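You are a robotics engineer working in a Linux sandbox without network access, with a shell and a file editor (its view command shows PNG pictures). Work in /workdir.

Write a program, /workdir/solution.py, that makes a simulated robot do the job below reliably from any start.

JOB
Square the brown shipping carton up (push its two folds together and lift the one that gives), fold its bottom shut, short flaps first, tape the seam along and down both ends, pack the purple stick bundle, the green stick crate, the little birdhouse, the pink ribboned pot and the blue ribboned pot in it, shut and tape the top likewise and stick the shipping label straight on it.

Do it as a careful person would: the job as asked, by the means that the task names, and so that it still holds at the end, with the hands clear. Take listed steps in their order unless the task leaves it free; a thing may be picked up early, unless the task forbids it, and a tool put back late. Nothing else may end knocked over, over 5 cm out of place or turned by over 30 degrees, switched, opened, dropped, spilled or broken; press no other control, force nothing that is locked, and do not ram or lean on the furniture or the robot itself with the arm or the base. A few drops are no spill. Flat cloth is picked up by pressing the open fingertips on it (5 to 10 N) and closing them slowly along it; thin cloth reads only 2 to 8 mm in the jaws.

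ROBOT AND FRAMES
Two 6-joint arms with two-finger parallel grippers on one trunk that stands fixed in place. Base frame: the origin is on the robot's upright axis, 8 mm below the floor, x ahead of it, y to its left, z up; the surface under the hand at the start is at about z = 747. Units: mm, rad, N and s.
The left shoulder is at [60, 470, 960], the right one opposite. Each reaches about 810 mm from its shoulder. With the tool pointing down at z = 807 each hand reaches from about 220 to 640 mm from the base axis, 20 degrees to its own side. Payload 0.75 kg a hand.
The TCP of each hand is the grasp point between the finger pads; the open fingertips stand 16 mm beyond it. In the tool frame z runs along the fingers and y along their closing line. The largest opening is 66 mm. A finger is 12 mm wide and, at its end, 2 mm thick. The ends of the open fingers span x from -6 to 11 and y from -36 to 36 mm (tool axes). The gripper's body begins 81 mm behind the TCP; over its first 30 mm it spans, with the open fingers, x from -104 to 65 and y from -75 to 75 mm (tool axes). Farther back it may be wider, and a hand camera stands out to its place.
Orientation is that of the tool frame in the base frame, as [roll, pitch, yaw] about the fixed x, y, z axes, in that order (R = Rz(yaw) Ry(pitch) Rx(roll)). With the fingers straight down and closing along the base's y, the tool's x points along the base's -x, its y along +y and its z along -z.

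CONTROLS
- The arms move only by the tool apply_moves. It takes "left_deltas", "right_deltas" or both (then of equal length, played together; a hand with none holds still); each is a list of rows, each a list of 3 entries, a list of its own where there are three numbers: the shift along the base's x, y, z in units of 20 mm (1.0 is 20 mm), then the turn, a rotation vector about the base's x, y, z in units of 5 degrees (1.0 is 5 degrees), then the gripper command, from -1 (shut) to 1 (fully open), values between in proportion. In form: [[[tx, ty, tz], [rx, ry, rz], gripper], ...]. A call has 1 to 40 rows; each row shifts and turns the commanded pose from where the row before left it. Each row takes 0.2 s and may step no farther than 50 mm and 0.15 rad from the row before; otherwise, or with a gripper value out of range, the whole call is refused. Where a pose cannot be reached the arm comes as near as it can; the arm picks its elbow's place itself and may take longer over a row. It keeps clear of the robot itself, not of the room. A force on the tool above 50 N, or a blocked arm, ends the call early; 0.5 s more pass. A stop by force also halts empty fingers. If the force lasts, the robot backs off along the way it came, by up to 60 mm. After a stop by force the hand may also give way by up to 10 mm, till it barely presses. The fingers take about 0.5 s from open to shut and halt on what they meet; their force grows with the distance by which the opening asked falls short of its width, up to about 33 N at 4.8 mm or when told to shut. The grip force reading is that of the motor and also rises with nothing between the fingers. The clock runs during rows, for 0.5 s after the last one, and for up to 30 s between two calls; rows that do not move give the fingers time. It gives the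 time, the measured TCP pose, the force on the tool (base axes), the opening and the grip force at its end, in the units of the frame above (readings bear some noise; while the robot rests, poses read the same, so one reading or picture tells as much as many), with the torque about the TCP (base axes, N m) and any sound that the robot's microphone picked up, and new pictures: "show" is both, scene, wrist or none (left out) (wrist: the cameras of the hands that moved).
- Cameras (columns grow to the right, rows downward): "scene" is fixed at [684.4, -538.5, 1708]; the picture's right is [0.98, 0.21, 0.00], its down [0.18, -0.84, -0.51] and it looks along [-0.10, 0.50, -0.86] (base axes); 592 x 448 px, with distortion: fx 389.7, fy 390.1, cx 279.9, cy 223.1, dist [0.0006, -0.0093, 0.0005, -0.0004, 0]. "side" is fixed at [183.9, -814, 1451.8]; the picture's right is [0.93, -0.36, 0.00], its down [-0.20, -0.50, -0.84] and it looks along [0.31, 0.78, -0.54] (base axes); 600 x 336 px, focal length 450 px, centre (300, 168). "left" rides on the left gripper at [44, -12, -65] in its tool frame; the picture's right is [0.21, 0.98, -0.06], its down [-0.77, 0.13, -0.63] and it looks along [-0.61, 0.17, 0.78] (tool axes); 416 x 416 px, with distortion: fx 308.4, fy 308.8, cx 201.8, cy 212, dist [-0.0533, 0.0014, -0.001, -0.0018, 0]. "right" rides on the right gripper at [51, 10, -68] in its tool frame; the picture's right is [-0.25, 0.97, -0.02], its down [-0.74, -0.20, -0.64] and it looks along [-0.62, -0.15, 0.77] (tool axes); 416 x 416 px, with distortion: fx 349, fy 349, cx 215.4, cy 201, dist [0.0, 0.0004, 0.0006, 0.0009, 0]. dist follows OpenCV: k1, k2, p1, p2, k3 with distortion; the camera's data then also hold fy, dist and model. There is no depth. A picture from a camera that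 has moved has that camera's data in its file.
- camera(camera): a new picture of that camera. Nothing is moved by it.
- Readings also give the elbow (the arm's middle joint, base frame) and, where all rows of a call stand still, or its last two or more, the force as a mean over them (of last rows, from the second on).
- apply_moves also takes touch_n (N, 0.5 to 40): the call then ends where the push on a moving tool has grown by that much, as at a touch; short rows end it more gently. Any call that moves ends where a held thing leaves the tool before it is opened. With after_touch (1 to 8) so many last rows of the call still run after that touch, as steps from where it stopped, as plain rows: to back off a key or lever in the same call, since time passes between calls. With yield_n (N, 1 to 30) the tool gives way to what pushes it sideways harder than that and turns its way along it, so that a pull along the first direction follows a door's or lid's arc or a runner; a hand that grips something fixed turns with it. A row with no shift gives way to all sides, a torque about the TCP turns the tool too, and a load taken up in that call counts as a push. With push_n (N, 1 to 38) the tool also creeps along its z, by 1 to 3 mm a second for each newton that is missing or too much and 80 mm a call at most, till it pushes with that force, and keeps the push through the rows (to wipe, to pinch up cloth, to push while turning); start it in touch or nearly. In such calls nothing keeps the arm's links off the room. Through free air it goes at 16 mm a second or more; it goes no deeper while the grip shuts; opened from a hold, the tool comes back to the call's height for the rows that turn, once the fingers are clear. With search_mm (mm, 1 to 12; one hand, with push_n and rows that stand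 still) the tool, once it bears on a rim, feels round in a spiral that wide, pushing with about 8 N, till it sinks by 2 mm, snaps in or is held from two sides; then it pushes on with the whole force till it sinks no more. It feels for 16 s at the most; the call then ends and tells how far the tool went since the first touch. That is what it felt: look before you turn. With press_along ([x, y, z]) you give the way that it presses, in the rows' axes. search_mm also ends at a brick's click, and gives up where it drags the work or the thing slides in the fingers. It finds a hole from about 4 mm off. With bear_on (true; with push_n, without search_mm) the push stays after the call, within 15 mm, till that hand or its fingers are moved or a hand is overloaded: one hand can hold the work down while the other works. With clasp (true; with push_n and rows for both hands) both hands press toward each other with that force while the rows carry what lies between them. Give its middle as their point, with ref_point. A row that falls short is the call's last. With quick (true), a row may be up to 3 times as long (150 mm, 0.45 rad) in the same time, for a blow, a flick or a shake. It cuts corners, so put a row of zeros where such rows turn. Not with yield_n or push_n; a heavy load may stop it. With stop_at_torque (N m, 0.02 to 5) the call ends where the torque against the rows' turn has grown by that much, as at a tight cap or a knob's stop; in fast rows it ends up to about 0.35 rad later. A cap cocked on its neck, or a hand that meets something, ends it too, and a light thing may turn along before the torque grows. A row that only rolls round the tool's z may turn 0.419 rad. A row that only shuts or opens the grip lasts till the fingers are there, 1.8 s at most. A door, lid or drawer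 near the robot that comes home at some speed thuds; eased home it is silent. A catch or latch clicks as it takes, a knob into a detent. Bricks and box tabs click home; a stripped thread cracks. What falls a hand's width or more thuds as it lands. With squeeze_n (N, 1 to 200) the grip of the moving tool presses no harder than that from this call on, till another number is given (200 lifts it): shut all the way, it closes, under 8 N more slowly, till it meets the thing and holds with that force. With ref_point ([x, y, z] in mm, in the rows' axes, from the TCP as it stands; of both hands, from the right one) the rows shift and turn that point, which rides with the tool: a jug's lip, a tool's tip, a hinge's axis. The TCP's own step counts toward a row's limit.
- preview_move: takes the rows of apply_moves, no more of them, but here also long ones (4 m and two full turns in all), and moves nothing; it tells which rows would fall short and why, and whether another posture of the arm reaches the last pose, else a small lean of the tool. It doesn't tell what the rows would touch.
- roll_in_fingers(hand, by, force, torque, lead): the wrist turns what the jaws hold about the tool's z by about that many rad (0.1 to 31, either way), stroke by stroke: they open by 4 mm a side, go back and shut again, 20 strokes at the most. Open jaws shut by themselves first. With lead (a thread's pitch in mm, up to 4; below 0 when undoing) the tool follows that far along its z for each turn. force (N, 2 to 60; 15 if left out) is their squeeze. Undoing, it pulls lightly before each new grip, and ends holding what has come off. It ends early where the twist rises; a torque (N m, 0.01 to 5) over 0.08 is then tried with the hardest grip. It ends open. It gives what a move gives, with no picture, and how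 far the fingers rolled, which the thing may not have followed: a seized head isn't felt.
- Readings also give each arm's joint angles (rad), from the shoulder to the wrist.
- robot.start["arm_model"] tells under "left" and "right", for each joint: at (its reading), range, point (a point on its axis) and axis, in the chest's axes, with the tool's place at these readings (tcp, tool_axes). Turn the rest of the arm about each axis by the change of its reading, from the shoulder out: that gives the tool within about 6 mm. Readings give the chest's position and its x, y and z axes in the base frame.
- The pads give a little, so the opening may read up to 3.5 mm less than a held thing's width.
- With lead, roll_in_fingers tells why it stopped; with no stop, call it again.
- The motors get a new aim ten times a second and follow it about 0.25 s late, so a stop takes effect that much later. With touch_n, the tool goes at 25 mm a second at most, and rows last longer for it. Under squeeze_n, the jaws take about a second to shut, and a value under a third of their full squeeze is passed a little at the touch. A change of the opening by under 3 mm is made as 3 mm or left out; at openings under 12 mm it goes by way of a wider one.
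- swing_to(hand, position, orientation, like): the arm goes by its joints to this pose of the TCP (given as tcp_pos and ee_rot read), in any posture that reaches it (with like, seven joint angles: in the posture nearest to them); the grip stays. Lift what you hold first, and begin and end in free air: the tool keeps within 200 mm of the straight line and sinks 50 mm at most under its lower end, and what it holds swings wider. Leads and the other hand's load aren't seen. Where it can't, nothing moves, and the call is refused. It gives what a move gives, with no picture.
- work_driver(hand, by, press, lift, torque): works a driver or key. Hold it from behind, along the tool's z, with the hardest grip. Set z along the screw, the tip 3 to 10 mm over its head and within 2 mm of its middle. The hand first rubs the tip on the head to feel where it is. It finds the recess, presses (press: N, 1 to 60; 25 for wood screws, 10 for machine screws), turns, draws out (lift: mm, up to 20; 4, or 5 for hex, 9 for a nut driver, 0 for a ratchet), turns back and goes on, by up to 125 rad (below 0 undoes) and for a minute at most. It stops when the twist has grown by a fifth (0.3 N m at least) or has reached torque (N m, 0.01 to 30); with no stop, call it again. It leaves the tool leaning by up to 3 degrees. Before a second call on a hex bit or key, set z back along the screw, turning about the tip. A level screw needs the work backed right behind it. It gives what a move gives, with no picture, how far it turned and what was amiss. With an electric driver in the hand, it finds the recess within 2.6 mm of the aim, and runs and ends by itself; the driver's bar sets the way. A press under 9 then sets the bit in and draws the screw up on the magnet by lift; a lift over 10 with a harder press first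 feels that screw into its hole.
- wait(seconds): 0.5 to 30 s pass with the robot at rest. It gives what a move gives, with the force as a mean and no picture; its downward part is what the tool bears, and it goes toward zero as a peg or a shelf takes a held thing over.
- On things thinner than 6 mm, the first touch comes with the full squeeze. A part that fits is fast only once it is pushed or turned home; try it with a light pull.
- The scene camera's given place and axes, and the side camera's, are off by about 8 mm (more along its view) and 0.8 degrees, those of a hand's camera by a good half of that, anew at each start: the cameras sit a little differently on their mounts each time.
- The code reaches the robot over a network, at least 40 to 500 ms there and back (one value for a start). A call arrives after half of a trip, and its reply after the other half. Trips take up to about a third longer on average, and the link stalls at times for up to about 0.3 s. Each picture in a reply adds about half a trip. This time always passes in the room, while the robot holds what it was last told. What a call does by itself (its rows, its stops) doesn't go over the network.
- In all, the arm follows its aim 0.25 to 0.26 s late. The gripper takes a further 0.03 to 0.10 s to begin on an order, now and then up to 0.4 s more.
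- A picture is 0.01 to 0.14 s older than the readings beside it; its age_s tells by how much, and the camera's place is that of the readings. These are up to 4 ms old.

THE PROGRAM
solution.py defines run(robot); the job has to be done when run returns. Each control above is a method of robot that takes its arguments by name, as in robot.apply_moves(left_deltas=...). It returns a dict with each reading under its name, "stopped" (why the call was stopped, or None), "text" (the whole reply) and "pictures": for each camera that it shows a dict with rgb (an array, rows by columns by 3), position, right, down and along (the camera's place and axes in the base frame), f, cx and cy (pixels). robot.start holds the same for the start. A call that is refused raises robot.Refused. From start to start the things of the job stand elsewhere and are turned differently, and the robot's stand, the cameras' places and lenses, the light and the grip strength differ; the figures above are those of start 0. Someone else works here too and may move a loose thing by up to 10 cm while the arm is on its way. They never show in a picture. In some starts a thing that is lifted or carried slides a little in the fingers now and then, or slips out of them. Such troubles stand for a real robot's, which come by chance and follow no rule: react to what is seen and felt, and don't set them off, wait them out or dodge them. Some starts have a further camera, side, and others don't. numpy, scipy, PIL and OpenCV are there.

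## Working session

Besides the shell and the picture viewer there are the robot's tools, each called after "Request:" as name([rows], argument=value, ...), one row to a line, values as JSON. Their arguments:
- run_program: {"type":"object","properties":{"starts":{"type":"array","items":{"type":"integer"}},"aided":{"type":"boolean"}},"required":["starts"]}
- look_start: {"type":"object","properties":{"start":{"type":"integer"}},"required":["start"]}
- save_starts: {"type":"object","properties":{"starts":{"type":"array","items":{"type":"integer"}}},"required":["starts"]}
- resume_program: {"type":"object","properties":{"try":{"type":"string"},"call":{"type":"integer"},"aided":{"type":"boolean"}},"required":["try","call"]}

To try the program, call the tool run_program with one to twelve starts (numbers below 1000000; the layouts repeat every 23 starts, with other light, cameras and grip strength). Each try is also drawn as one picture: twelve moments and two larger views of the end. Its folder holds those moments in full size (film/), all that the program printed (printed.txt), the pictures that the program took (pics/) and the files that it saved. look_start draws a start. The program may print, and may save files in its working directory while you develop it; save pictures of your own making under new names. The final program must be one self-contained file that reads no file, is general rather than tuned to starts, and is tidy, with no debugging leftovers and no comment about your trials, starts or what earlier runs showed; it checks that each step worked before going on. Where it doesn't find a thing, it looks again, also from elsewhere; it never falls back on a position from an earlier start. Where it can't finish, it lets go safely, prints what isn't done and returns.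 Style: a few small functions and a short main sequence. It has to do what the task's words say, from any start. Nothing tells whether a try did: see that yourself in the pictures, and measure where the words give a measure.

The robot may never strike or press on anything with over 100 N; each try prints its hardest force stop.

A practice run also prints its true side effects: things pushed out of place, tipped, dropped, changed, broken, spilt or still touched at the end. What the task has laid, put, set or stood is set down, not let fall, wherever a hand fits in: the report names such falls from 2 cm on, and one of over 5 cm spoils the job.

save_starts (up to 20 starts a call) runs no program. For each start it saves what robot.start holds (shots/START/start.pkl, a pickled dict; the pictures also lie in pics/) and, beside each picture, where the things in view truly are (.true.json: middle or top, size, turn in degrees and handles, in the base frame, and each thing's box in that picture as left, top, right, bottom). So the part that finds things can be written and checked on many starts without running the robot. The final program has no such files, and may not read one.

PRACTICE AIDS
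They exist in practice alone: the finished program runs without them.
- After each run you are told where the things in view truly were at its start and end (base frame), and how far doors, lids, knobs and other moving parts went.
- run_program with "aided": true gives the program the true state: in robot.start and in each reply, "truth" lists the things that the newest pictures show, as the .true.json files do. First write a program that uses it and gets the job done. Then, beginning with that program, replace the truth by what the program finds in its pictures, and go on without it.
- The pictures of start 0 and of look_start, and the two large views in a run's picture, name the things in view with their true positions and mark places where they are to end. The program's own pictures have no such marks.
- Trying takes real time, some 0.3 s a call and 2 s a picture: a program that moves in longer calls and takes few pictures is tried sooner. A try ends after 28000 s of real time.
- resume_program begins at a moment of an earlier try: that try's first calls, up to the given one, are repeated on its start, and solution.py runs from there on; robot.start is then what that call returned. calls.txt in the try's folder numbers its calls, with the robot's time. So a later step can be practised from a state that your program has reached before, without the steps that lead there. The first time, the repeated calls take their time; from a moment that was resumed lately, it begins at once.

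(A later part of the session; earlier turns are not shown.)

```bash
cd /workdir && cat src/i_tape.py src/k_label.py src/m_main.py dev.py
```

```text
# ---------------------------------------------------------------- taping

ROLLER = vec(140, -50, 0)
# The roller's place along the seam and above the lid, the gun's tilt, and its push along the seam and upward.
UP_FIRST_END = [(-185, 30, -30), (-175, -36, -30), (-150, -36, -30), (-136, -36, -30, 6), (-136, -5, -30, 6, 2)]
ONTO_LID = [(-136, 28, -30, 0, 2), (-113, 28, -30, 1, 1), (-111, 15, -28, 1, -6)]
TO_MIDDLE = [(-50, 15, 0, 2, -7), (15, 15, 0, 2, -7)]
TO_LAST_END = [(70, 15, 15, 2, -7), (116, 15, 40, 2, -6), (130, 15, 48, 2), (147, 12, 52, 2)]
ONTO_LAST_END = [(147, -6, 55, 0, -1), (136, -8, 55, -6, -1)]
DOWN_LAST_END = [(136, height, 55, -6, -1) for height in range(-16, -46, -4)]
TEARING_OFF = [(150, -26, 50), (155, 30, 30), (160, 85, 20)]
RETURNING = [(60, 90, 10), (-100, 90, -15)]


def rolling(box, rows):
    """Steps that lead the gun's roller in the plane of the seam; it tapes toward the left wall."""
    def step(along, height, tilt, forward=0, upward=0):
        gun = box.pose @ placed(ROLLER, vec(0, along, LID + height), turn(X, -tilt) @ axes(-X, x=-Z))
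        return Step(gun @ GUN_GRIP, None, box.pose.R @ vec(0, forward, upward))

    return [step(*row) for row in rows]


def take_gun(rig):
    pick_up(rig, rig.right, "tape gun", [GUN_GRIP])
    expect(rig.right.width < 22.7, "the tape gun sits askew in the fingers")
    rig.right.contact = GUN_GRIP.inv(ROLLER)
    hoist(rig, rig.right)


def step_aside(rig, box):
    """Moves the hand on the seam to a place beside it, out of the gun's path."""
    left = rig.left
    way = rig.choose(left, (pressing(box.pose((57, 45, LID)), OPEN, 20, box.pose.yaw + 30, slant, -1) for slant in (50, 58, 42)),
                     ("carton", "other arm"))
    rig.go(left, left.goal, left.goal + Z * 35, speed=60)
    rig.travel({left: way})
    rig.go(left, way[0], speed=60)


def lay_tape(rig, way, pushes=(1,)):
    """Rolls the gun along a way, with each of these shares of its push until tape is heard coming off the roll."""
    for push in pushes:
        rig.heard.clear()
        braced(rig, rig.right, way, 35, push)
        log('   roller',ints(rig.carton.pose.inv(rig.right.pose(rig.right.contact))-Z*LID))
        if any("rip" in sounds for sounds in rig.heard):
            return
    raise Trouble("no tape comes off the roll")


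def tape_tints(views, box):
    """At spots along the seam and down both ends: how much more orange the seam looks than the card beside it."""
    spots = [Pose((0, along, LID)) for along in range(-108, 109, 12)]
    spots += [Pose((0, end * (HALF_LENGTH + 2), LID - down), turn(X, -90 * end)) for end in (-1, 1) for down in (18, 30)]
    patches = np.array([grid(x + np.arange(-8, 9, 2), range(-5, 6), (0,)) for x in (-12, 12, -40, 40)])
    tints = np.zeros(len(spots))
    for (k, spot), view in product(enumerate(box.pose @ spot for spot in spots), views):
        if unit(view.pose.p - spot.p) @ spot.R[:, 2] > 0.25:
            clear = view.sample(evidence(view, "brown pale red"), spot(patches)).min(1) > 0.5
            tint = np.log(view.sample(view.rgb, spot(patches)).mean(1) + 1) @ (1, 0, -1)
            tints[k] = max(tints[k], *(tint[:2] - tint[2:]) * clear[:2] * clear[2:])
    return tints


def run_tape(rig):
    """Tapes up one end, along the seam that the left hand holds shut, and down the other end."""
    def roller():
        return box.pose.inv(right.pose(right.contact)) - Z * LID

    box, right = rig.carton, rig.right
    take_gun(rig)
    rig.travel({right: rolling(box, UP_FIRST_END + TO_MIDDLE + TO_LAST_END + DOWN_LAST_END)});gun_in_hand(rig)
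    lay_tape(rig, rolling(box, UP_FIRST_END), (1, 1.5, 2))
    pushed = box.but(pose=box.pose @ Pose(Y * max(roller()[1] - UP_FIRST_END[-1][0], 0)))
    braced(rig, right, rolling(pushed, ONTO_LID), speed=35)
    for step in rolling(box, TO_MIDDLE):
        lay_tape(rig, step)
    step_aside(rig, box)
    lay_tape(rig, rolling(box, TO_LAST_END))
    lay_tape(rig, rolling(box, ONTO_LAST_END), (1, 1.5, 2))
    for step in rolling(box, DOWN_LAST_END):
        if roller()[2] > -32:
            braced(rig, right, Step(step.to, None, right.force), speed=35)
    log('   end',ints(roller()))
    braced(rig, right, rolling(box, TEARING_OFF), speed=35);gun_in_hand(rig)
    rig.go(right, rolling(box, RETURNING))


def tape_seam(rig, space):
    """Tapes the seam, puts the gun back clear of a space and makes sure that the tape is all there."""
    left, right = rig.arms
    persist(rig, run_tape, [right])
    rig.go(left, left.goal, left.goal + Z * 60)
    park(rig, left)
    put_back(rig, right, rig.gun_home, space)
    views = see_shut(rig, rig.arms);log('tints',ints(tape_tints(views, rig.carton)[[0,9,18,19,20,21,22]]*100) if views[0] else '')
    expect(tape_tints(views, rig.carton).min() > 0.06, "the tape does not cover the seam and both ends")


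# ---------------------------------------------------------------- the label

PEELING = [(-5, 0, 8), (-20, 0, 20), (-45, 0, 40), (-70, 0, 120)]
LAYING = [(14, 0, 90), (14, 0, 55), (7, 0, 35), (3, 0, 20), (1, 0, 7)]


def label_hold(heading, pitch):
    """A hand that pinches the label's free end, about its middle; x leads to the other end."""
    R = turn(Z, heading) @ turn(Y, pitch) @ axes(X, x=Y)
    return placed(TIP, vec(-43, -np.clip(heading / 2, -24, 24), 0), R)


def dab(rig, spot, along, slants):
    """Presses the left fingertips on the label; returns the way off it."""
    way = rig.choose(rig.left, (pressing(spot(X * along), 40, 8, spot.yaw, *style) for style in product(slants, ROLLS)),
                     ("carton", "other arm"))
    rig.travel({rig.left: way})
    rig.go(rig.left, way[0], speed=50)
    return way[1]


def stick_label(rig):
    """Lays the label along the front flap with the right hand and presses it down with the left."""
    left, right = rig.arms
    park(rig, left)
    spot = rig.carton.pose @ level(-44, 0, LID, 90)
    pick_up(rig, right, "label", [label_hold(0, pitch) for pitch in (35, 28, 20)])
    feeder = remember(rig, "label", rig.things["label"])
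    right.cargo = grid((-38, 38), (-20, 20), (16, 116))
    rig.go(right, [right.goal + feeder.R @ shift for shift in PEELING], speed=40)
    laying = [spot @ (label_hold(0, 20) + shift) for shift in LAYING]
    rig.travel({right: laying})
    view = snap(rig, right);view and log('   label in hand',view.sample(evidence(view, "white"), (right.pose @ right.hold.inv)(grid((-30,-15,0,20),(-20,20),(0,))[None])));view and dump(rig,view)
    rig.go(right, laying, speed=40);probe(rig,'laid')
    right.unload()
    rig.go(left, dab(rig, spot, 38, (30, 15)))
    lift = dab(rig, spot, 0, (30, 15))
    rig.go(right, Step(right.goal + Z * 3, 9), None, None, right.goal + spot.R @ (-30, 0, 5), speed=30)
    rig.go(right, right.goal + spot.R @ (-60, 0, 45))
    park(rig, right)
    rig.go(left, lift)
    rig.go(left, dab(rig, spot, -38, (45, 55, 30)))
    remember(rig, "label", spot)
    del rig.room["label"]
    see(rig, "label")


# ---------------------------------------------------------------- the job

def seal(rig):
    """Shuts and tapes the upper end of the carton; flaps that some tape holds shut are only taped anew."""
    if rig.carton.upper.min() > 75:
        step_aside(rig, rig.carton)
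    else:
        fold_shut(rig)
    tape_seam(rig, rig.carton.bulk()[0].filling() if rig.packed else turning_space(rig))


def tidy_up(rig):
    """Takes the hands away; if the carton has kept the gun from its own place, that is seen to first."""
    box = rig.carton
    if apart(rig.things["tape gun"], rig.gun_home) > 35:
        if clearance(box.bulk()[0].filling(), solids("tape gun", rig.gun_home)) < 20:
            rig.bound_for = box.but(pose=box.pose + Y * 110)
            way = drawing(rig, rig.left, Z * LID, box.pose, rig.bound_for.pose)
            reach_carton(rig, {rig.left: way})
            rig.go(rig.left, way, speed=50)
            see_carton(rig, rig.bound_for, rig.arms)
        pick_up(rig, rig.right, "tape gun", holds("tape gun", 0)[1:])
        hoist(rig, rig.right)
        set_down(rig, rig.right, rig.gun_home)
    park(rig, *rig.arms)


JOB = [("finding the things", take_stock), ("making room", make_room), ("squaring the carton", square_up),
       ("standing it up", stand_up), ("shutting and taping its bottom", seal), ("turning it over", turn_over),
       ("packing it", pack), ("shutting and taping its top", seal), ("sticking the label on", stick_label),
       ("putting the gun back", tidy_up)]


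def let_go(rig, arms):
    """Puts back what these hands hold and takes them clear of everything."""
    for arm in arms:
        with suppress(Trouble):
            if arm.held not in rig.things:
                arm.unload()
                rig.go(arm, Step(arm.aim, min(arm.width + 15, OPEN)), None)
            rig.go(arm, arm.goal @ Pose(-Z * 30) + Z * 70, speed=60)
    for arm in reversed(arms):
        with suppress(Trouble):
            if arm.held:
                set_down(rig, arm, rig.things[arm.held])
            park(rig, arm)


def persist(rig, step, arms, tries=4):
    """Does a step; after a mishap these hands get clear, find the carton anew and try again."""
    for attempt in range(1, tries + 1):
        try:
            if attempt > 1 and rig.carton:
                see_carton(rig, rig.carton, arms, (rig.carton.shear != 0, 1, 1, 1, 1), [rig.bound_for])
            return step(rig)
        except Trouble:
            trouble_log(rig)
            let_go(rig, arms)
            if attempt == tries:
                raise


def run(robot):
    rig = Rig(robot)
    for k, (_, step) in enumerate(JOB):
        try:
            persist(rig, step, rig.arms)
        except Trouble as trouble:
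            print(f"Stopped, as {trouble}. Not done: {', '.join(what for what, _ in JOB[k:])}.")
            return
    print("The carton is packed, taped and labelled.")
"""practice helpers: loads src/*.py into one namespace, adds logging and truth"""
import sys,glob,pickle,builtins,time,traceback
for _f in sorted(glob.glob('/workdir/src/*.py')): exec(compile(open(_f).read(),_f,'exec'))
np.set_printoptions(precision=1,suppress=True,linewidth=200)
_log=None
def log(*a):
    global _log
    if _log is None: _log=open('log.txt','w')
    builtins.print(*a,file=_log,flush=True)
DOWN=axes(-Z,-X)
T={}
HALT=[1];KEEP=[1]
class Halt(Exception): pass
def halting(f):
    def g(robot):
        try: f(robot)
        except (Halt,Trouble) as e: log('HALT',repr(e),[l.lineno for l in traceback.extract_tb(e.__traceback__)])
    return g
class Spy:
    def __init__(s,robot): s._r=robot;s.start=robot.start;s.Refused=robot.Refused;s.n=0;s.upd(robot.start);s.last=robot.start
    def upd(s,r):
        for x in r.get('truth') or []: T[x['name'].replace('brown shipping carton ','').replace('brown shipping ','')]=dict(x,n=s.n)
    def __getattr__(s,k):
        def f(**kw):
            try: r=getattr(s._r,k)(**kw)
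            except s.Refused as e: log('REFUSED',k,e,np.degrees(kw.get('like',0)),[np.degrees(s.last[a+'_joint angles']) for a in('left','right')],s.last['text'][-600:]);raise
            s.n+=1;s.upd(r)
            if 'clock' in r: s.last=r
            if r.get('stopped'):
                log('!! STOP call',s.n,r['stopped'][:110])
                if HALT and 'force' in r['stopped']: raise Halt()
            for l in r['text'].split('\n'):
                if any(w in l.lower() for w in('sound','heard','thud','click','micro','short','reach')): log('  ~',s.n,l[:150])
            if k=='camera' and KEEP: pickle.dump(dict(pic=r['pictures'][kw['camera']],read={a:b for a,b in s.last.items() if a not in('pictures','arm_model','truth')},T=dict(T)),open(f"c{s.n:03d}_{kw['camera']}.pkl",'wb'))
            return r
        return f
def short(k): return ''.join(w[0] for w in k.split())
def state(rig,tag='',*pics):
    for p in pics: rig.robot.camera(camera=p)
    c=T.get('carton',{});n=rig.robot.n
    log('##',n,tag,[int(x) for x in c.get('centre',[])],c.get('yaw'),c.get('tilt'),'' if c.get('n')==n else '?',' '.join(f"{short(k)}={v['now']:.0f}{'' if v['n']==n else '?'}" for k,v in sorted(T.items(),key=lambda kv:kv[0].split()[1:]+kv[0].split()) if 'now' in v))
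def rep(rig,tag='',*arms):
    for a in arms or rig.arms:
        log('  ',rig.robot.n,tag,a.name,a.pose.p,'err',a.pose.p-a.goal.p,'dq',np.degrees(a.motors-a.aim),'w',a.width,'F',rig.robot.last[a.name+'_contact_force'])
CAL={(19,'left'):([.4,-.6,0,-1.8,-1,2.2],[-.7,1.2,-4.3]),(19,'right'):([.2,.4,-.7,-.8,1.1,1.],[1.9,0,-1.0]),(5,'left'):([.7,.4,-.3,-2.2,.9,3],[4.3,2.1,1.7]),(5,'right'):([.2,0,.1,-1.5,3.4,-.4],[11.7,3.3,.4]),(3,'left'):([-1.1,.1,.1,3.7,1.7,-1.2],[7.4,-3.1,.4]),(3,'right'):([1,.2,-.1,-3.1,1.1,-1.3],[4.9,2,1.9])}
def setup(robot,s=None):
    rig=Rig(Spy(robot))
    for a in rig.arms:
        if s is not None: a.offsets=np.radians(CAL[s,a.name][0]);a.base=Pose(a.mount+CAL[s,a.name][1])
        if robot.start[a.name+'_grip_force']>15: a.grip=0
    return rig
class FakeRobot:
    """kinematics only"""
    class Refused(Exception): pass
    def __init__(s,n):
        import json
        s.start=pickle.load(open(f'/workdir/shots/{n}/start.pkl','rb'));tr=[]
        for f in sorted(glob.glob(f'/workdir/shots/{n}/pics/*.true.json')):
            d=json.load(open(f));tr+=d if isinstance(d,list) else d['things']
        s.start['truth']=tr;s.fake=True
    def __getattr__(s,k):
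        return lambda **kw:dict(s.start,stopped=None,text='',truth=[])
def dry(run,n):
    import os;os.makedirs('/tmp/dry',exist_ok=True);os.chdir('/tmp/dry')
    def note(self,reply):
        self.reply=reply
        for a in self.arms: a.motors=a.aim.copy()
        return reply
    def swing(self,arm,aim,command): arm.aim,arm.command,arm.sure=aim,command,True;arm.motors=aim.copy()
    Rig.note=note;Rig.swing=swing
    try: run(FakeRobot(n))
    finally: print(open('log.txt').read())
def qs(rig,tag=''): log('   q',tag,*[np.degrees(a.aim).round() for a in rig.arms])
def thing(k): 
    t=T[k];log('   T',k,t['n'],t['centre'],t.get('yaw'),t.get('tilt'),t.get('handles',''),t.get('foot_top_z'))
PROBE=['side']
def probe(rig,tag=''):
    if isinstance(rig.robot._r,FakeRobot): return qs(rig,tag)
    if PROBE:
        state(rig,tag,*PROBE);log('      err',*[(a.pose.p-a.goal.p).round() for a in rig.arms],[a.width for a in rig.arms])
def steps(rig,ways,**k):
    for st in zip(*ways.values()): rig.move({a:[s] for a,s in zip(ways,st)},**k);probe(rig)
FLIP=[False]
def mark(rig,tag='',**extra):
    n=rig.robot.n;log('== mark',n,tag)
    pickle.dump(dict(rig={k:v for k,v in vars(rig).items() if k not in('robot','reply')},T=dict(T),extra=extra),open(f'mark{n}.pkl','wb'))
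def resume(robot,tr,n,s='*'):
    d=pickle.load(open(glob.glob(f'/workdir/runs/{tr:03d}_start{s}/mark{n}.pkl')[0],'rb'));T.update(d['T'])
    if isinstance(robot,FakeRobot): robot.start['truth']=[]
    rig=Rig.__new__(Rig);vars(rig).update(d['rig']);rig.robot=Spy(robot);rig.robot.n=n;rig.heard=[]
    return rig,d['extra']
TN={'flat carton':'carton','tape gun':'red tape gun','label':'shipping label'}
def ints(v): return str(np.round(v).astype(int).tolist()).replace(',','')
def seen_log(rig,name,pose,fit,tag=""):
    t=T.get(TN.get(name,name));e=''
    if t and 'centre' in t:
        if name=='flat carton' and 'gauge' not in T: T['gauge']=dict(g=pose.p-t['centre']+Z*1.8)
        e='err '+ints((pose.p-t['centre']-T['gauge']['g'])[:2])
    log(rig.robot.n,'saw'+tag,name,ints(pose.p),round(pose.yaw),'%.2f'%fit,e)
def carton_log(rig,guess,box,fit,views,tag=""):
    n=rig.robot.n;log(n,"near %.2f"%fit) if tag else log(n,'box',ints(box.pose.p),'moved',ints((box.pose.p-guess.pose.p)[:2]),'%.0f'%(box.pose@guess.pose.inv).yaw,'shear %.0f'%box.shear,ints(box.upper),'%.2f'%fit,len(views))
    if 'gauge' in T and views and not tag:
        W=[t['centre']+T['gauge']['g'] for k,t in T.items() if (k=='carton' or k.endswith('wall')) and t['n']>n-12]
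        log('     true',*[f"{short(k)}={v['now']:.0f}" for k,v in sorted(T.items(),key=lambda kv:kv[0].split()[1:]+['blfr'.find(kv[0][0])*'x']) if 'now' in v and abs(v['now'])>1.5 and short(k) not in('lw','rw')],'walls off',*[ints(min((box.wall(i).p-w for i in range(4)),key=np.linalg.norm)) for w in W])
    ims=[]
    for v in views:
        im=v.rgb.copy();cv2.drawContours(im,cv2.findContours(silhouette(v,box.panels()),cv2.RETR_LIST,cv2.CHAIN_APPROX_NONE)[0],-1,(0,255,0),1);ims.append(im)
    if ims: cv2.imwrite(f'box{n:04d}.jpg',np.hstack(ims)[...,::-1]);pickle.dump((views,guess,box),open(f'box{n:04d}.pkl','wb'))
def keep(rig,V,spots): pickle.dump(dict(V=V,T=T,arms=rig.arms,spots=spots),open('survey.pkl','wb'))
def fake(rig): return isinstance(rig.robot._r,FakeRobot)
def gun_in_hand(rig):
    if fake(rig) or 'gauge' not in T: return
    rig.robot.camera(camera='right');g=T['red tape gun'];P=(rig.right.pose@GUN_GRIP.inv).inv;c,h=P(np.array([g['centre'],g['handles'][0]])+T['gauge']['g']);d=c-h
    log('      gun',g['n']==rig.robot.n,'centre',ints(c),'dip %.0f swing %.0f'%(np.degrees(np.arctan2(d[2],d[0])),np.degrees(np.arctan2(d[1],d[0]))-10.4))
def stowed_log(rig,arm,name):
    if fake(rig) or 'gauge' not in T: return
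    rig.robot.camera(camera=arm.name);t=T[name];log('   stowed',t['n']==rig.robot.n,ints(t['centre']+T['gauge']['g']-rig.things[name].p),'tilt',t.get('tilt'))
def job(rig,first=0,last=99):
    for k,(what,step) in list(enumerate(JOB))[first:last]:
        t=time.time();persist(rig,step,rig.arms);mark(rig,f'{k} {what} %.0fs clock %.0f'%(time.time()-t,rig.robot.last['clock']))
def blind():
    """dry runs: kinematics only, things are where they are thought to be"""
    g=globals()
    def note(self,reply):
        self.reply=reply
        for a in self.arms: a.motors=a.aim.copy();a.width=a.grip or 21
        self.heard=['rip']
        return reply
    def swing(self,arm,aim,command): arm.aim,arm.command,arm.sure=aim,command,True;arm.motors=aim.copy()
    Rig.note=note;Rig.swing=swing;g['snap']=lambda rig,arm:None;g['probe']=lambda *a:0;g['see']=lambda rig,name,views=():rig.things[name]
    g['fit_carton']=lambda v,b,l:(b,1);g['carton_log']=lambda rig,a,b,f,v,t=0:t or len(v) in(2,4) or log('   views',len(v));g['likeness']=lambda *a:1;g['strays']=lambda *a:[];g['tape_tints']=lambda *a:np.ones(3)
    for k in THINGS: THINGS[k]=THINGS[k]._replace(widths=(-1,99))
def trouble_log(rig):
    e=sys.exc_info()[1];TROUBLES.append(e)
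    log('TROUBLE',e,[l.name+str(l.lineno) for l in traceback.extract_tb(e.__traceback__)][1:]);rig.robot.camera(camera='scene');mark(rig,'trouble')
    if len(TROUBLES)>MOST[0]: raise Halt()
TROUBLES=[];MOST=[5]
View.opening=66
def stepwise():
    """braced moves step by step with forces logged"""
    g=globals();old=g['braced']
    def braced(rig,arm,way,*a,**pace):
        for step in steps_of(way):
            old(rig,arm,step,*a,**pace);probe(rig);log('      err F',*[ints(rig.robot.last[a.name+'_contact_force']) for a in rig.arms])
    g['braced']=braced
def dump(rig,x): pickle.dump(x,open(f'dump{rig.robot.n}.pkl','wb'))
```

```bash
cd /workdir && cat src/e_sight.py && cat an25.py both.sh
```

```text
# ---------------------------------------------------------------- finding things

# Colours by the logarithms of red and of blue over green.
COLOURS = {"grey": (0, 0), "table": (-0.22, 0.13), "pale": (0.05, -0.15), "brown": (0.2, -0.3), "purple": (0.6, 0.75), "green": (-0.42, -0.7),
           "pink": (0.95, 0.47), "blue": (-0.75, 0.58), "red": (0.78, -0.05)}
SHADES = [*COLOURS, "white", "dark"]
CARDBOARD = "brown or pale, maybe purple green pink blue"


def balance(camera, views):
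    """Takes a camera's grey from its own fingers, the only part of its pictures that is always dark."""
    pictures = np.array([view.rgb for view in views if view.camera is camera])
    brightest = pictures.max((0, 3))
    fingers = ndimage.binary_erosion(brightest < cv2.threshold(brightest, 0, 1, cv2.THRESH_OTSU)[0], iterations=5)
    camera.grey = pictures[:, fingers].mean((0, 1))


@lru_cache(64)
def classified(view):
    """Each pixel's place in the list of shades; the camera's own fingers count as dark."""
    rgb = (cv2.GaussianBlur(view.rgb, (0, 0), 0.6) / view.camera.grey + 0.03).astype(np.float32)
    tint = np.log(rgb[..., ::2] / rgb[..., 1:2])
    nearest = np.argmin([((tint - colour) ** 2).sum(-1) for colour in COLOURS.values()], 0)
    dark = ndimage.binary_opening((nearest == 0) & (rgb[..., 1] < 1.9), iterations=2)
    white = cv2.morphologyEx(np.uint8((nearest <= 1) & (rgb[..., 0] > 2.6)), cv2.MORPH_CLOSE, np.ones((7, 7)))
    tool = view.camera.arm.pose_at(view.motors)
    fingers = silhouette(view, [tool(finger_points(view.opening, side)[:30]) for side in (1, -1)])
    return np.select([fingers > 0, white > 0, dark], [SHADES.index(shade) for shade in ("dark", "white", "dark")], nearest)


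@lru_cache(64)
def evidence(view, colour):
    """From 1 where a pixel has one of these colours to -1 where not; the dark robot may hide anything."""
    sure = colour.partition("maybe")[0]
    votes = np.float32([1 if shade in sure else 0 if shade in colour + "dark" else -1 for shade in SHADES])
    return cv2.GaussianBlur(votes[classified(view)], (0, 0), 1.2)


def silhouette(view, parts):
    canvas = np.zeros(view.rgb.shape[:2], np.uint8)
    for part in parts:
        corners = (np.clip(view.project(part), -3000, 3000) * 16).astype(np.int32)
        cv2.fillConvexPoly(canvas, cv2.convexHull(corners), 1, shift=4)
    return canvas


def support(views, colour, parts):
    """How many pixels speak for a body of these convex parts, less those that speak against it."""
    masks = [silhouette(view, parts) for view in views]
    return sum(cv2.mean(evidence(view, colour), mask)[0] * cv2.countNonZero(mask) for view, mask in zip(views, masks))


def likeness(views, colour, parts):
    """From 0 to 1: how well a body's outline fits the patch of its colour."""
    hits, misses = 0, 30
    for view in views:
        votes, inside = evidence(view, colour), silhouette(view, parts)
        around = cv2.dilate(inside, np.ones((21, 21))) > inside
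        hits += votes[inside > 0].clip(0).sum()
        misses += votes[around].clip(0).sum() - votes[inside > 0].clip(None, 0).sum()
    return hits / (hits + misses)


def climb(score, start, steps, rounds=(1, -0.5, 0.3)):
    """The best values near the start; those with no step stay."""
    values, steps = np.array(start, float), np.diag(steps)[np.flatnonzero(steps)]
    for size in rounds:
        simplex = np.eye(len(steps) + 1)[:, 1:] * size
        values = values + minimize(lambda x: -score(values + x @ steps), simplex[0], method="Nelder-Mead",
                                   options=dict(initial_simplex=simplex, xatol=abs(size) / 8, fatol=np.inf)).x @ steps
    return values


def level(x, y, z, yaw):
    return Pose((x, y, z), turn(Z, yaw))


def chart(views, colour, height):
    """Spots 5 mm apart on a level, and the mean evidence of a colour at each."""
    spots = grid(np.arange(100, 900, 5), np.arange(-700, 700, 5), (height,)).reshape(160, 280, 3)
    total, weights = np.zeros((160, 280)), 0.05
    for view in views:
        votes = view.sample(evidence(view, colour), spots)
        steepness = ((view.pose.p[2] - height) / np.linalg.norm(view.pose.p - spots, axis=-1)) ** 4
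        total, weights = total + votes * steepness, weights + np.abs(votes) * steepness
    return spots, total / weights


def showing(views, point, most=8):
    """The views that show a point best."""
    return sorted(views, key=lambda view: (np.abs(view.project(point) / view.camera.size - 0.5).max() > 0.5,
                                           unit(point - view.pose.p)[2]))[:most]


def disc(x, y, z, radius):
    return Block(Pose((x, y, z)), (2 * radius, 2 * radius, 0), radius).outline(0)


def upright(*size, radius=0):
    return [Block(Pose(Z * size[2] / 2), size, radius)]


# A thing's telling colour and the convex parts that have it, the turn that leaves them alike, its solid shape,
# the least and most width in the fingers, the height of its frame above the table, and its weight.
Thing = namedtuple("Thing", "colour parts symmetry blocks widths height kg", defaults=(None, 0, 0.03))
THINGS = {
    "flat carton": Thing("brown or pale", [np.vstack([grid(span, (cut - 289.5, -50), (1, 13)), grid(span, (119.5 - cut,), (1, 7))])
                                   for span, cut in (((-47, 47), 0), ((-134, 134), 4))], 180,
                         [Block(Pose((0, -85, 6)), (272, 412, 12))]),
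    "tape gun": Thing("red or pink", [disc(36, 8.5, 24, 37.4), grid((-151, -25), (-28, -8), (-12, 12))], 360,
                      [Block(Pose((36, 8.5, 0)), (110, 110, 56), 55), Block(Pose((-88, -18, 0)), (126, 24, 30)),
                       Block(level(112, -33, 0, -32), (92, 36, 56), 12)], (16, 28), 29, 0.3),
    "label": Thing("white, maybe pale", [grid((-57, 57), (-38, 38), (0,))], 180, [Block(Pose((35, 0, -38)), (110, 110, 76))], (-1, 3), 75),
    "purple stick bundle": Thing("purple", [grid((13 * end, 55 * end), (-15, 15), (1, 23)) for end in (1, -1)], 180,
                                 upright(112, 30, 24), (20, 42)),
    "green stick crate": Thing("green", [grid((x, 36), (y, 22), (4, 31)) * (end, end, 1) for x, y in ((-36, 13), (27, -22))
                                         for end in (1, -1)], 180, upright(74, 48, 32), (40, 54)),
    "little birdhouse": Thing("green", [np.vstack([grid((0,), (-23, 23), (62,)), grid((x,), (-23, 23), (42,))])
                                        for x in (-23, 23)], 180, upright(50, 48, 62), (30, 56)),
    "pink ribboned pot": Thing("pink", [disc(0, 0, 57, 21)], 1, upright(50, 50, 61, radius=24), (40, 55)),
    "blue ribboned pot": Thing("blue", [disc(0, 0, 57, 21)], 1, upright(50, 50, 61, radius=24), (40, 55))}


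def solids(name, pose):
    return [Block(pose @ block.pose, 2 * block.half, block.radius) for block in THINGS[name].blocks]


def fit_thing(views, name, starts, climbing=0):
    """The pose of a thing near one of these that suits the views best, how well it fits and how plainly they show it."""
    def score(values):
        return support(seen, colour, [level(*values)(part) for part in parts])

    colour, parts, symmetry = THINGS[name][:3]
    middle = np.mean(parts[0], 0)
    seen = showing(views, starts[0](middle))
    rough = max((climb(score, (*start.p, start.yaw), (8, 8, 0, 12), [2]) for start in starts), key=score)
    *place, yaw = climb(score, rough, (4, 4, climbing, 3))
    pose = level(*place, yaw - symmetry * np.round((yaw - starts[0].yaw) / symmetry))
    shown = sum(np.abs(view.sample(evidence(view, colour), pose([(parts[0] + middle) / 2]))).mean() for view in seen)
    return pose, likeness(seen, colour, [pose(part) for part in parts]), min(shown, 1)


def locate(views, name, guess, region, climbing=0):
    """The pose of a thing within a region, level with a guess and turned like it, and how well it fits there."""
    colour, parts, symmetry = THINGS[name][:3]
    middle = np.mean(parts[0], 0)
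    spots, votes = chart(views, colour, guess(middle)[2])
    blur = np.ptp(np.vstack(parts)[:, :2], axis=0).min() / 15
    heat = ndimage.gaussian_filter(votes.clip(0), blur) - ndimage.gaussian_filter(votes.clip(0), 2 * blur)
    heat *= region.distance(spots) < 0
    peaks = (heat == ndimage.maximum_filter(heat, 7)) & (heat > max(0.5 * heat.max(), 0.05))
    groups = [[placed(middle, spot, turn(Z, yaw)) for yaw in guess.yaw + np.arange(0, symmetry, 36)]
              for spot in spots[peaks][np.argsort(-heat[peaks])[:4]]]
    found = [fit_thing(views, name, starts, climbing) for starts in [[guess]] + groups if views]
    return max((one for one in found if region.distance(one[0].p) < 0), key=lambda one: one[1] * one[2], default=(guess, 0))[:2]


def remember(rig, name, pose):
    rig.things[name], rig.room[name] = pose, solids(name, pose)
    return pose


def overlook(rig, arm, target, bearing=0):
    """A list with a view of a target from above, from the arm's side or so many degrees round from there."""
    toward = turn(Z, -arm.side * bearing) @ unit((arm.mount - target) * (X + Y))
    return look(rig, arm, target, [target + toward * out + Z * up for out, up in ((110, 330), (190, 280), (260, 230))])


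def see(rig, name, views=()):
    """Finds a thing anew and notes its place; unless these views show it where it was, further ones are taken."""
    last, views = rig.things[name], list(views)
    if views:
        pose, fit, _ = fit_thing(views, name, [last]);seen_log(rig,name,pose,fit)
        if fit > 0.62 and apart(pose, last) < 15:
            return remember(rig, name, pose)
    arm = min(rig.arms, key=lambda arm: (bool(arm.held) or arm.force.any(), np.linalg.norm(arm.mount - last.p)))
    for bearing in (0, 50, -50):
        views += overlook(rig, arm, last.p, bearing)
        pose, fit = locate(views, name, last, Block(last, (400, 400, 400), 200));seen_log(rig,name,pose,fit,'+')
        if fit > 0.62:
            return remember(rig, name, pose)
    raise Trouble(f"the {name} is not to be seen")


def strays(rig, views):
    """The goods whose colour these views show where there should be none of them."""
    def astray(view, colour):
        known = silhouette(view, [block.outline(-1, 1) for item in rig.things.items() for block in solids(*item)])
        return (evidence(view, colour)[cv2.dilate(known, np.ones((31, 31))) == 0] > 0.9).sum() > 400

    return [name for name in GOODS if name not in rig.packed and any(astray(view, THINGS[name].colour) for view in views)]


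def fit_carton(views, guess, loose):
    """The carton that fits the views best, and how well; `loose` tells if its shear and each upper flap may differ."""
    def carton(values):
        box = Carton(Pose(guess.pose.p + (*values[:2], 0), turn(Z, values[2]) @ guess.pose.R), guess.shear + values[3],
                     np.minimum(guess.upper + values[4:], np.maximum(guess.upper, 90)), guess.lower)
        return box.but(pose=box.pose + Z * (guess.wall(FRONT).p - box.wall(FRONT).p))

    def score(values):
        return support(views, CARDBOARD, carton(values).panels()) - 0.5 * values[4:] @ values[4:]

    rough = climb(score, np.zeros(8), (10, 10, 5, 6 * loose[0], 0, 0, 0, 0), (2, -1))
    box = carton(climb(score, rough, (3, 3, 1.5, *np.multiply(loose, (2, 8, 8, 8, 8)))))
    return box, likeness(views, CARDBOARD, box.panels())


def view_carton(rig, guess, arms):
    middle = guess.bulk()[0].pose.p
    rig.carton, rig.room["carton"] = guess, guess.bulk()
    return [view for arm, (ahead, aside) in product(arms, ((120, 220), (-80, 250))) for view in look(
        rig, arm, middle, [middle + (ahead - less, (aside + less / 2) * arm.side, 300 - less) for less in (0, 40, 80)])]


def see_carton(rig, guess, arms, loose=(0, 1, 1, 1, 1), others=()):
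    """Finds the carton near a guess, or near one of some others, and notes it; returns these hands' views of it."""
    views = view_carton(rig, guess, arms)
    box, fit = max((fit_carton(views, one, loose) for one in (guess, *others)), key=lambda option: option[1]);carton_log(rig,guess,box,fit,views)
    expect(fit > 0.85, "the carton does not stand as it should")
    rig.carton, rig.room["carton"] = box, box.bulk()
    return views


def reach_carton(rig, ways):
    """Brings hands to the start of their ways and makes sure that the carton is still where it was seen."""
    rig.travel(ways)
    views = [snap(rig, arm) for arm in ways];carton_log(rig,rig.carton,rig.carton,likeness(views, CARDBOARD, rig.carton.panels()),views,'near')
    expect(likeness(views, CARDBOARD, rig.carton.panels()) > 0.6, "the carton is not where it was")


def table_top(views, flat):
    """The space over the table, as a block whose middle lies in the table's surface."""
    spots, votes = chart(views, "table pale brown purple green pink blue red", flat.p[2])
    patches = ndimage.label(ndimage.binary_opening(ndimage.gaussian_filter(votes, 1) > 0, iterations=3))[0]
    bare = (patches == np.bincount(patches[patches > 0]).argmax()) & (chart(views, "table", flat.p[2])[1] > 0)
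    middle, size, yaw = cv2.minAreaRect(spots[ndimage.binary_opening(bare, iterations=2)][:, :2].astype(np.float32))
    return Block(level(*middle, flat.p[2], yaw), (*size, 300))


def leaning_board(views, spots, table):
    """The board with the folding instructions; most of the spots that the views have in common lie on it."""
    def board(values):
        return Block(level(*values) @ Pose((0, 0, 137), turn(Y, 30)), (10, 430, 310))

    start = (*np.median(spots[(spots[:, 2] > table + 30) & (spots[:, 0] > 600)], 0)[:2], table, 0)
    seen = showing(views, vec(*start[:3]), 14)
    return board(climb(lambda values: support(seen, "white grey pale brown", [board(values).outline(-1, -0.3)]), start, (20, 20, 0, 4)))


def take_stock(rig):
    """Calibrates the arms and finds everything on the table."""
    rig.room = {"table": [Block(Pose((500, 0, 735)), (2000, 2000, 200))], "board": [Block(Pose((900, 0, 735)), (520, 2000, 600))]}
    views = survey(rig)
    spots = calibrate(rig.arms, views);keep(rig,views,spots)
    chart_table(rig, views, spots)


def chart_table(rig, views, spots):
    for arm in rig.arms:
        balance(arm.camera, views)
    ahead = Pose((430, 0, 740))
    flat, fit = locate(views, "flat carton", ahead, Block(ahead, (700, 1000, 300)), 4)
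    expect(fit > 0.85, "the flat carton is not to be seen")
    rig.table, height = table_top(views, flat), flat.p[2]
    rig.room = {"table": [Block(Pose((500, 0, height - 50)), (2000, 2000, 100))],
                "stand": [Block(Pose((0, 0, 735)), (360, 1400, 200))], "board": [leaning_board(views, spots, height)]}
    for name, thing in THINGS.items():
        pose, fit = locate(views, name, Pose(rig.table.pose.p + Z * thing.height), rig.table);seen_log(rig,name,pose,fit)
        remember(rig, name, pose)
        if fit < 0.7:
            see(rig, name)
    rig.place, rig.gun_home = level(380, -28, height, 33), rig.things["tape gun"]
from an21 import *
blind()
for s in sys.argv[1:]:
    rig=stocked(s);rig.heard=[];rig.bound_for=None;rig.place,rig.gun_home=level(380,-28,rig.table.pose.p[2],33),rig.things['tape gun']
    o=[];dev.log=lambda *a:o.append(' '.join(map(str,a))) if not {'grip','flap','topple','   roller','   pinch','   end','tints'}&set(map(str,a[:2])) else 0
    dev.break_open=lambda rig,flat,h:rig.both(squeezing(flat,BREAKING)) or True
    def prep(rig):
        g=make_room(rig);sv=dev.overlook;dev.overlook=lambda *a:(remember(rig,'flat carton',g),sv(*a))[1];slide_flat(rig,g);dev.overlook=sv
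    for what,step in JOB[1:int(os.environ.get('N',99))]:
        t=time.time()
        try: step(rig);time.time()-t>8 and o.append('<%s %.0f>'%(step.__name__,time.time()-t))
        except Trouble as e: o.append('TROUBLE %s %s'%(e,[l.name+str(l.lineno) for l in traceback.extract_tb(e.__traceback__)][1:]));break
    print(s,'; '.join(o).replace('   views ','v').replace(' ribboned','').replace(' stick',''),flush=True)
export OMP_NUM_THREADS=1; (python3 $1 ${2:-0 1 2 3 4 5} > tmp/o1 2>&1 &  python3 $1 ${3:-6 7 8 9 10 11} > tmp/o2 2>&1; wait); cat tmp/o1 tmp/o2
```

```bash
cd /workdir && cat an31.py; echo ------; cat an32.py; echo -----; cat an21.py; nproc; cat src/h_fold.py
```

```text
from dev import *
rig=setup(FakeRobot(0));R=rig.right
load=(0.3,GUN_GRIP.inv(X*10))
tq=lambda q:abs(joint_torque(q,load,Z*0,TIP)[0][1])
for q in ([89,56,60,73,-57,-113],[17,44,73,-65,-50,87],[19,43,75,-64,-50,86]): print(tq(np.radians(q)))
for x,y,yaw in [(380,-28,33),(380,-28,43),(395,-32,43),(380,-78,33),(360,-78,33),(370,-90,33),(370,-90,43),(414,-40,48),(415,-19,57),(411,-7,62)]:
  for z in (52,136):
    box=Carton(level(x,y,740+z,yaw));out=[]
    for s in rolling(box,[UP_FIRST_END[1],UP_FIRST_END[3],TO_MIDDLE[-1],TO_LAST_END[1],ONTO_LAST_END[0],DOWN_LAST_END[-1],TEARING_OFF[0],TEARING_OFF[1]]):
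        out.append(tq(R.postures(s.to)[0]))
    print(x,y,yaw,z,np.array(out))
------
from dev import *
rig=setup(FakeRobot(0));L,R=rig.arms
rig.room={"table": [Block(Pose((500, 0, 690)), (2000, 2000, 100))],"stand": [Block(Pose((0, 0, 735)), (360, 1400, 200))]}
for x,y,yaw in [(380,-28,33),(380,-28,42),(375,-60,38),(375,-60,44),(370,-85,33),(370,-85,38),(350,-80,38),(350,-60,42),(400,-70,40)]:
  for z in (52,136):
    box=Carton(level(x,y,740+z,yaw),upper=(0,50,0,95));out=[]
    for slant in (52,58,64):
        least,rows=L.trace(closing_back(box,slant));q=np.degrees([r[0] for r in rows])
        out.append('%d: %.2f q5 %d..%d'%(slant,least,q[:,4].min(),q[:,4].max()))
    B=rig.blocks(R,['other arm'])
    print(x,y,yaw,z,*out,'| front %d'%max(rig.leeway(R,closing_front(box,r),B) for r in ROLLS),'tape %d'%rig.leeway(R,rolling(box,UP_FIRST_END+TO_MIDDLE+TO_LAST_END+ONTO_LAST_END+DOWN_LAST_END+TEARING_OFF+RETURNING),B),
      'aside %d'%max(rig.leeway(L,pressing(box.pose((57, 45, LID)), OPEN, 20, box.pose.yaw + 30, slant, -1),B) for slant in (50, 58, 42)))
-----
from an18 import *
import dev
def stocked(s,again=False):
    f=f'/workdir/tmp/rig{s}.pkl'
    if again or not os.path.exists(f):
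        d=load(s);T.clear();T.update(d['T']);rig=setup(FakeRobot(0));T.clear();T.update(d['T']);rig.left,rig.right=rig.arms=d['arms']
        for a in rig.arms: a.unload()
        chart_table(rig,d['V'],d['spots']);rig.robot=None;pickle.dump(rig,open(f,'wb'))
    rig=pickle.load(open(f,'rb'));rig.robot=Spy(FakeRobot(0));return rig
def ortho(V,z,k=2.5):
    P=grid(np.arange(900,100,-k),np.arange(620,-620,-k),(z,)).reshape(int(800/k),-1,3);tot=0;W=1e-9
    for v in V:
        m=v.project(P).astype(np.float32);w=cv2.remap(np.float32(classified(v)!=SHADES.index('dark')),m,None,cv2.INTER_LINEAR)*((v.pose.p[2]-z)/np.linalg.norm(v.pose.p-P,axis=-1))**40
        tot=tot+cv2.remap(v.rgb,m,None,cv2.INTER_LINEAR)/v.camera.grey*48*w[...,None];W=W+w
    return (tot/W[...,None]).clip(0,255).astype(np.uint8)
def px(p,k=2.5): return ((vec(620,900)-np.asarray(p)[...,1::-1])/k).astype(np.int32)
def draw(im,blocks,c):
    for b in blocks: cv2.polylines(im,[cv2.convexHull(px(b.outline(-1,1)))],True,c)
if __name__=='__main__':
  for s in sys.argv[1:]:
    o=[];dev.log=lambda *a:a[0]!='cal' and o.append(a[2][:2]+' '+a[5]+a[6][3:]);rig=stocked(s,True);print(s,T['gauge']['g'],*o)
    d=load(s)
    for a in d['arms']: balance(a.camera,d['V'])
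    im=ortho(d['V'],rig.table.pose.p[2]);draw(im,[rig.table],(255,255,0));draw(im,sum(rig.room.values(),[]),(255,0,0));draw(im,Carton(level(380,-28,0,33)).bulk(),(0,255,0));cv2.putText(im,s,(5,20),0,.7,(0,0,255),2);cv2.imwrite(f'tmp/top{s}.png',im[...,::-1])
2


# ---------------------------------------------------------------- folding the flaps

SLANTS, SPREAD = (0, 15, -15, 30, -30), -38


def on_flap(box, side, roll, angle, opening, lean=0, force=0, slant=0, along=0, reach=73):
    """A step with the outer fingertip on a flap; the hand leans outward, and is slanted along the hinge."""
    flap = box.flap(side, angle)
    R = box.wall(side).R @ turn(Y, lean) @ turn(X, -slant) @ axes(-Z, y=X * roll)
    finger = pad(roll, max(opening, CARD)) + X * roll * np.clip(slant / 6, -6, 6)
    return Step(placed(finger, flap((CARD / 2, along, reach)), R), opening, -flap.R[:, 0] * force)


def shifted(step, shift, opening=None):
    return Step(step.to + shift, step.grip if opening is None else opening)


def astride(box, side, step, opening):
    """The steps that set open jaws over a flap's edge and bring it to a step made for an upright flap."""
    away = box.flap(side, box.upper[side])(Z * 88) - box.flap(side, 0)(Z * 88)
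    return [shifted(step, shift, opening) for shift in (away + Z * 45, away, 0)]


def spreading(box, side, slant, roll):
    """The way of a hand that bends a flap outward from within."""
    def push(angle, force):
        flap = box.flap(side, angle)
        R = box.wall(side).R @ turn(X, -slant) @ axes(-Z, y=X * roll)
        return Step(placed(pad(roll, CARD), flap((-CARD / 2, 0, 66)), R), 0, flap.R[:, 0] * force)

    first, last = push(box.upper[side] + 16, 0), push(-25, 0)
    return [[shifted(first, Z * 60), first, push(0, 1), push(-20, 2), push(-40, 3), push(-60, 3), push(-80, 4)],
            [push(-55, 1), last, shifted(last, Z * 70)]]


def gathering(box, side, slant, roll):
    """The way of a hand that stands a spread flap up again, leaning out just enough for its neighbours."""
    upright = on_flap(box, side, roll, 0, 0, slant=slant)
    return [[astride(box, side, upright, 45), on_flap(box, side, roll, 8, 45, 0, 3, slant)],
            [shifted(upright, 0, 45), shifted(upright, Z * 50, 45)]]


def tucking(found, box, side, slant, roll):
    """The way of a hand that pinches a short flap, squares the tube at its place, folds the flap in and leaves."""
    rows = [(0, 0, 0, 0), (15, 0, 0, 0), (17, 30, 0, 2), (28, 34, 3, 3), (45, 34, 10, 4), (65, 26, 20, 5),
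            (85, 16, 27, 5), (103, 16, 25, 6), (95, 16, 25, 5), (70, 16, 20, 0)]
    *tuck, ease = [on_flap(box, side, roll, *row, np.interp(row[0], (25, 85), (slant, 0))) for row in rows]
    return [[astride(found, side, on_flap(found, side, roll, 0, 0, slant=slant), 45), SHUTTING], tuck,
            [ease, shifted(on_flap(box, side, roll, 50, 16, 20, 0, slant), Z * 62)]]


def closing_back(box, slant):
    """The way of a hand that holds the left flap down with one finger while its jaws bend the back flap over it,
    and then shuts that flap until its open jaws stand across the seam, a fingertip on each long flap."""
    def fork(angle, opening, reach, force=0):
        grip = placed(TIP, vec(0, 86, reach), turn(X, -slant) @ axes(-Z, y=X))
        return Step(box.flap(BACK, angle) @ grip, opening, -Z * force)

    def push(angle, reach, lean=0, force=0, opening=OPEN):
        return on_flap(box, BACK, 1, angle, opening, lean, force, slant, 62, reach)

    shut = [push(8, 62), [push(angle, 66 - angle / 8, 6, 3 + angle / 12) for angle in (25, 45, 60, 75, 88)], push(90, 54, 0, 24)]
    if is_tucked(box):
        return [shifted(shut[0], Z * 50), shut]
    return [[fork(0, 56, 108), fork(0, 56, 50), fork(0, 56, 5, 5), fork(0, 14, 5, 5),
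             fork(22, 11, 6, 5), fork(38, 11, 14, 5), fork(54, 6, 15, 5)],
            [push(15, 12, -20, 0, 20), push(5, 14), shut]]


def is_tucked(box):
    """Tells whether the short flaps lie under a long one that has been shut and has sprung back."""
    return min(*box.upper[[LEFT, RIGHT]], box.upper[[BACK, FRONT]].max()) > 35


def closing_front(box, roll):
    """The way of a hand that pushes the front flap shut, opposite the other hand, bears on it and leaves."""
    def push(angle, force):
        return on_flap(box, FRONT, roll, angle, 0, 35, force, 25, -22, 62)

    shut = [push(angle, np.interp(angle, (-5, 15, 90), (0, 4.5, 10))) for angle in np.linspace(box.upper[FRONT] - 17, 90, 8)]
    return [[shifted(shut[0], box.pose.R @ (-25, 0, 50)), *shut, push(90, 18)], [push(90, 0), shifted(push(90, 0), Z * 80)]]


def approach_flaps(rig, sides, make, slants=SLANTS):
    """Brings each hand to the start of a way for its flap; returns the legs of both ways in pairs."""
    ways = {arm: rig.choose(arm, (make(side, *style) for style in product(slants, ROLLS)), ("carton", "other arm"))
            for arm, side in zip(rig.arms, sides)}
    reach_carton(rig, ways)
    return zip(*ways.values())


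def bend_flaps(rig, sides, make, slants, angle):
    """Works two opposite flaps, after which they should rest at about this angle."""
    box = rig.carton
    rig.bound_for = box.but(upper=np.where(np.isin(range(4), sides), angle, box.upper))
    for leg in approach_flaps(rig, sides, partial(make, box), slants):
        rig.both(leg, speed=70)
    park(rig, *rig.arms)
    see_carton(rig, rig.bound_for, rig.arms)


def tuck_in(rig):
    """Folds the short flaps in with the carton at its place; returns the way by which the right hand can leave its flap."""
    if rig.carton.upper[[BACK, FRONT]].max() > 8:
        bend_flaps(rig, (BACK, FRONT), spreading, (38, 45), SPREAD)
    if rig.carton.upper[[BACK, FRONT]].min() < -22:
        bend_flaps(rig, (BACK, FRONT), gathering, (35, 45), -10)
    box = rig.carton.but(pose=rig.place + Z * (rig.carton.pose.p - rig.place.p), shear=0)
    rig.bound_for = box.but(upper=(47, 55, 47, 55))
    pinch, tuck, (leave_left, leave_right) = approach_flaps(rig, (LEFT, RIGHT), partial(tucking, rig.carton, box))
    rig.both(pinch, speed=60);log('   pinch',rig.left.width,rig.right.width)
    expect(min(arm.width for arm in rig.arms) > 1, "the fingers missed a short flap")
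    rig.both(tuck, speed=60);probe(rig,'tucked')
    rig.go(rig.left, leave_left)
    see_carton(rig, box.but(upper=box.upper * (1, 0, 1, 0) + (0, 55, 0, 95)), [rig.left], (0, 1, 1, 1, 0))
    expect(rig.carton.upper[LEFT] > 25, "the short flaps are not folded in")
    return leave_right


def fold_shut(rig):
    """Folds the upper flaps shut, the short ones first; the left hand stays on the seam."""
    left, right = rig.arms
    leave_flap = () if is_tucked(rig.carton) else tuck_in(rig)
    box = rig.carton
    fork, shut_back = back = rig.choose(left, (closing_back(box, slant) for slant in (58, 64, 52, 68, 48)), ("carton", "other arm"), 22)
    rig.travel({left: back})
    rig.go(left, fork, speed=60);probe(rig,'fork')
    rig.go(right, leave_flap)
    shut_front, leave = front = rig.choose(right, (closing_front(box, roll) for roll in ROLLS), ("carton",))
    rig.travel({right: front})
    braced(rig, right, shut_front, speed=60);probe(rig,'front')
    expect(apart(right.pose, right.goal) < 25, "the front flap jams")
    braced(rig, left, shut_back, speed=60)
    rig.go(right, leave);probe(rig,'shut')
    see_shut(rig, [right])


def see_shut(rig, arms):
    views = see_carton(rig, rig.carton.but(upper=SHUT), arms, (0, 1, 0, 1, 0))
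    expect(rig.carton.upper.min() > 75, "the long flaps are not shut")
    return views
```

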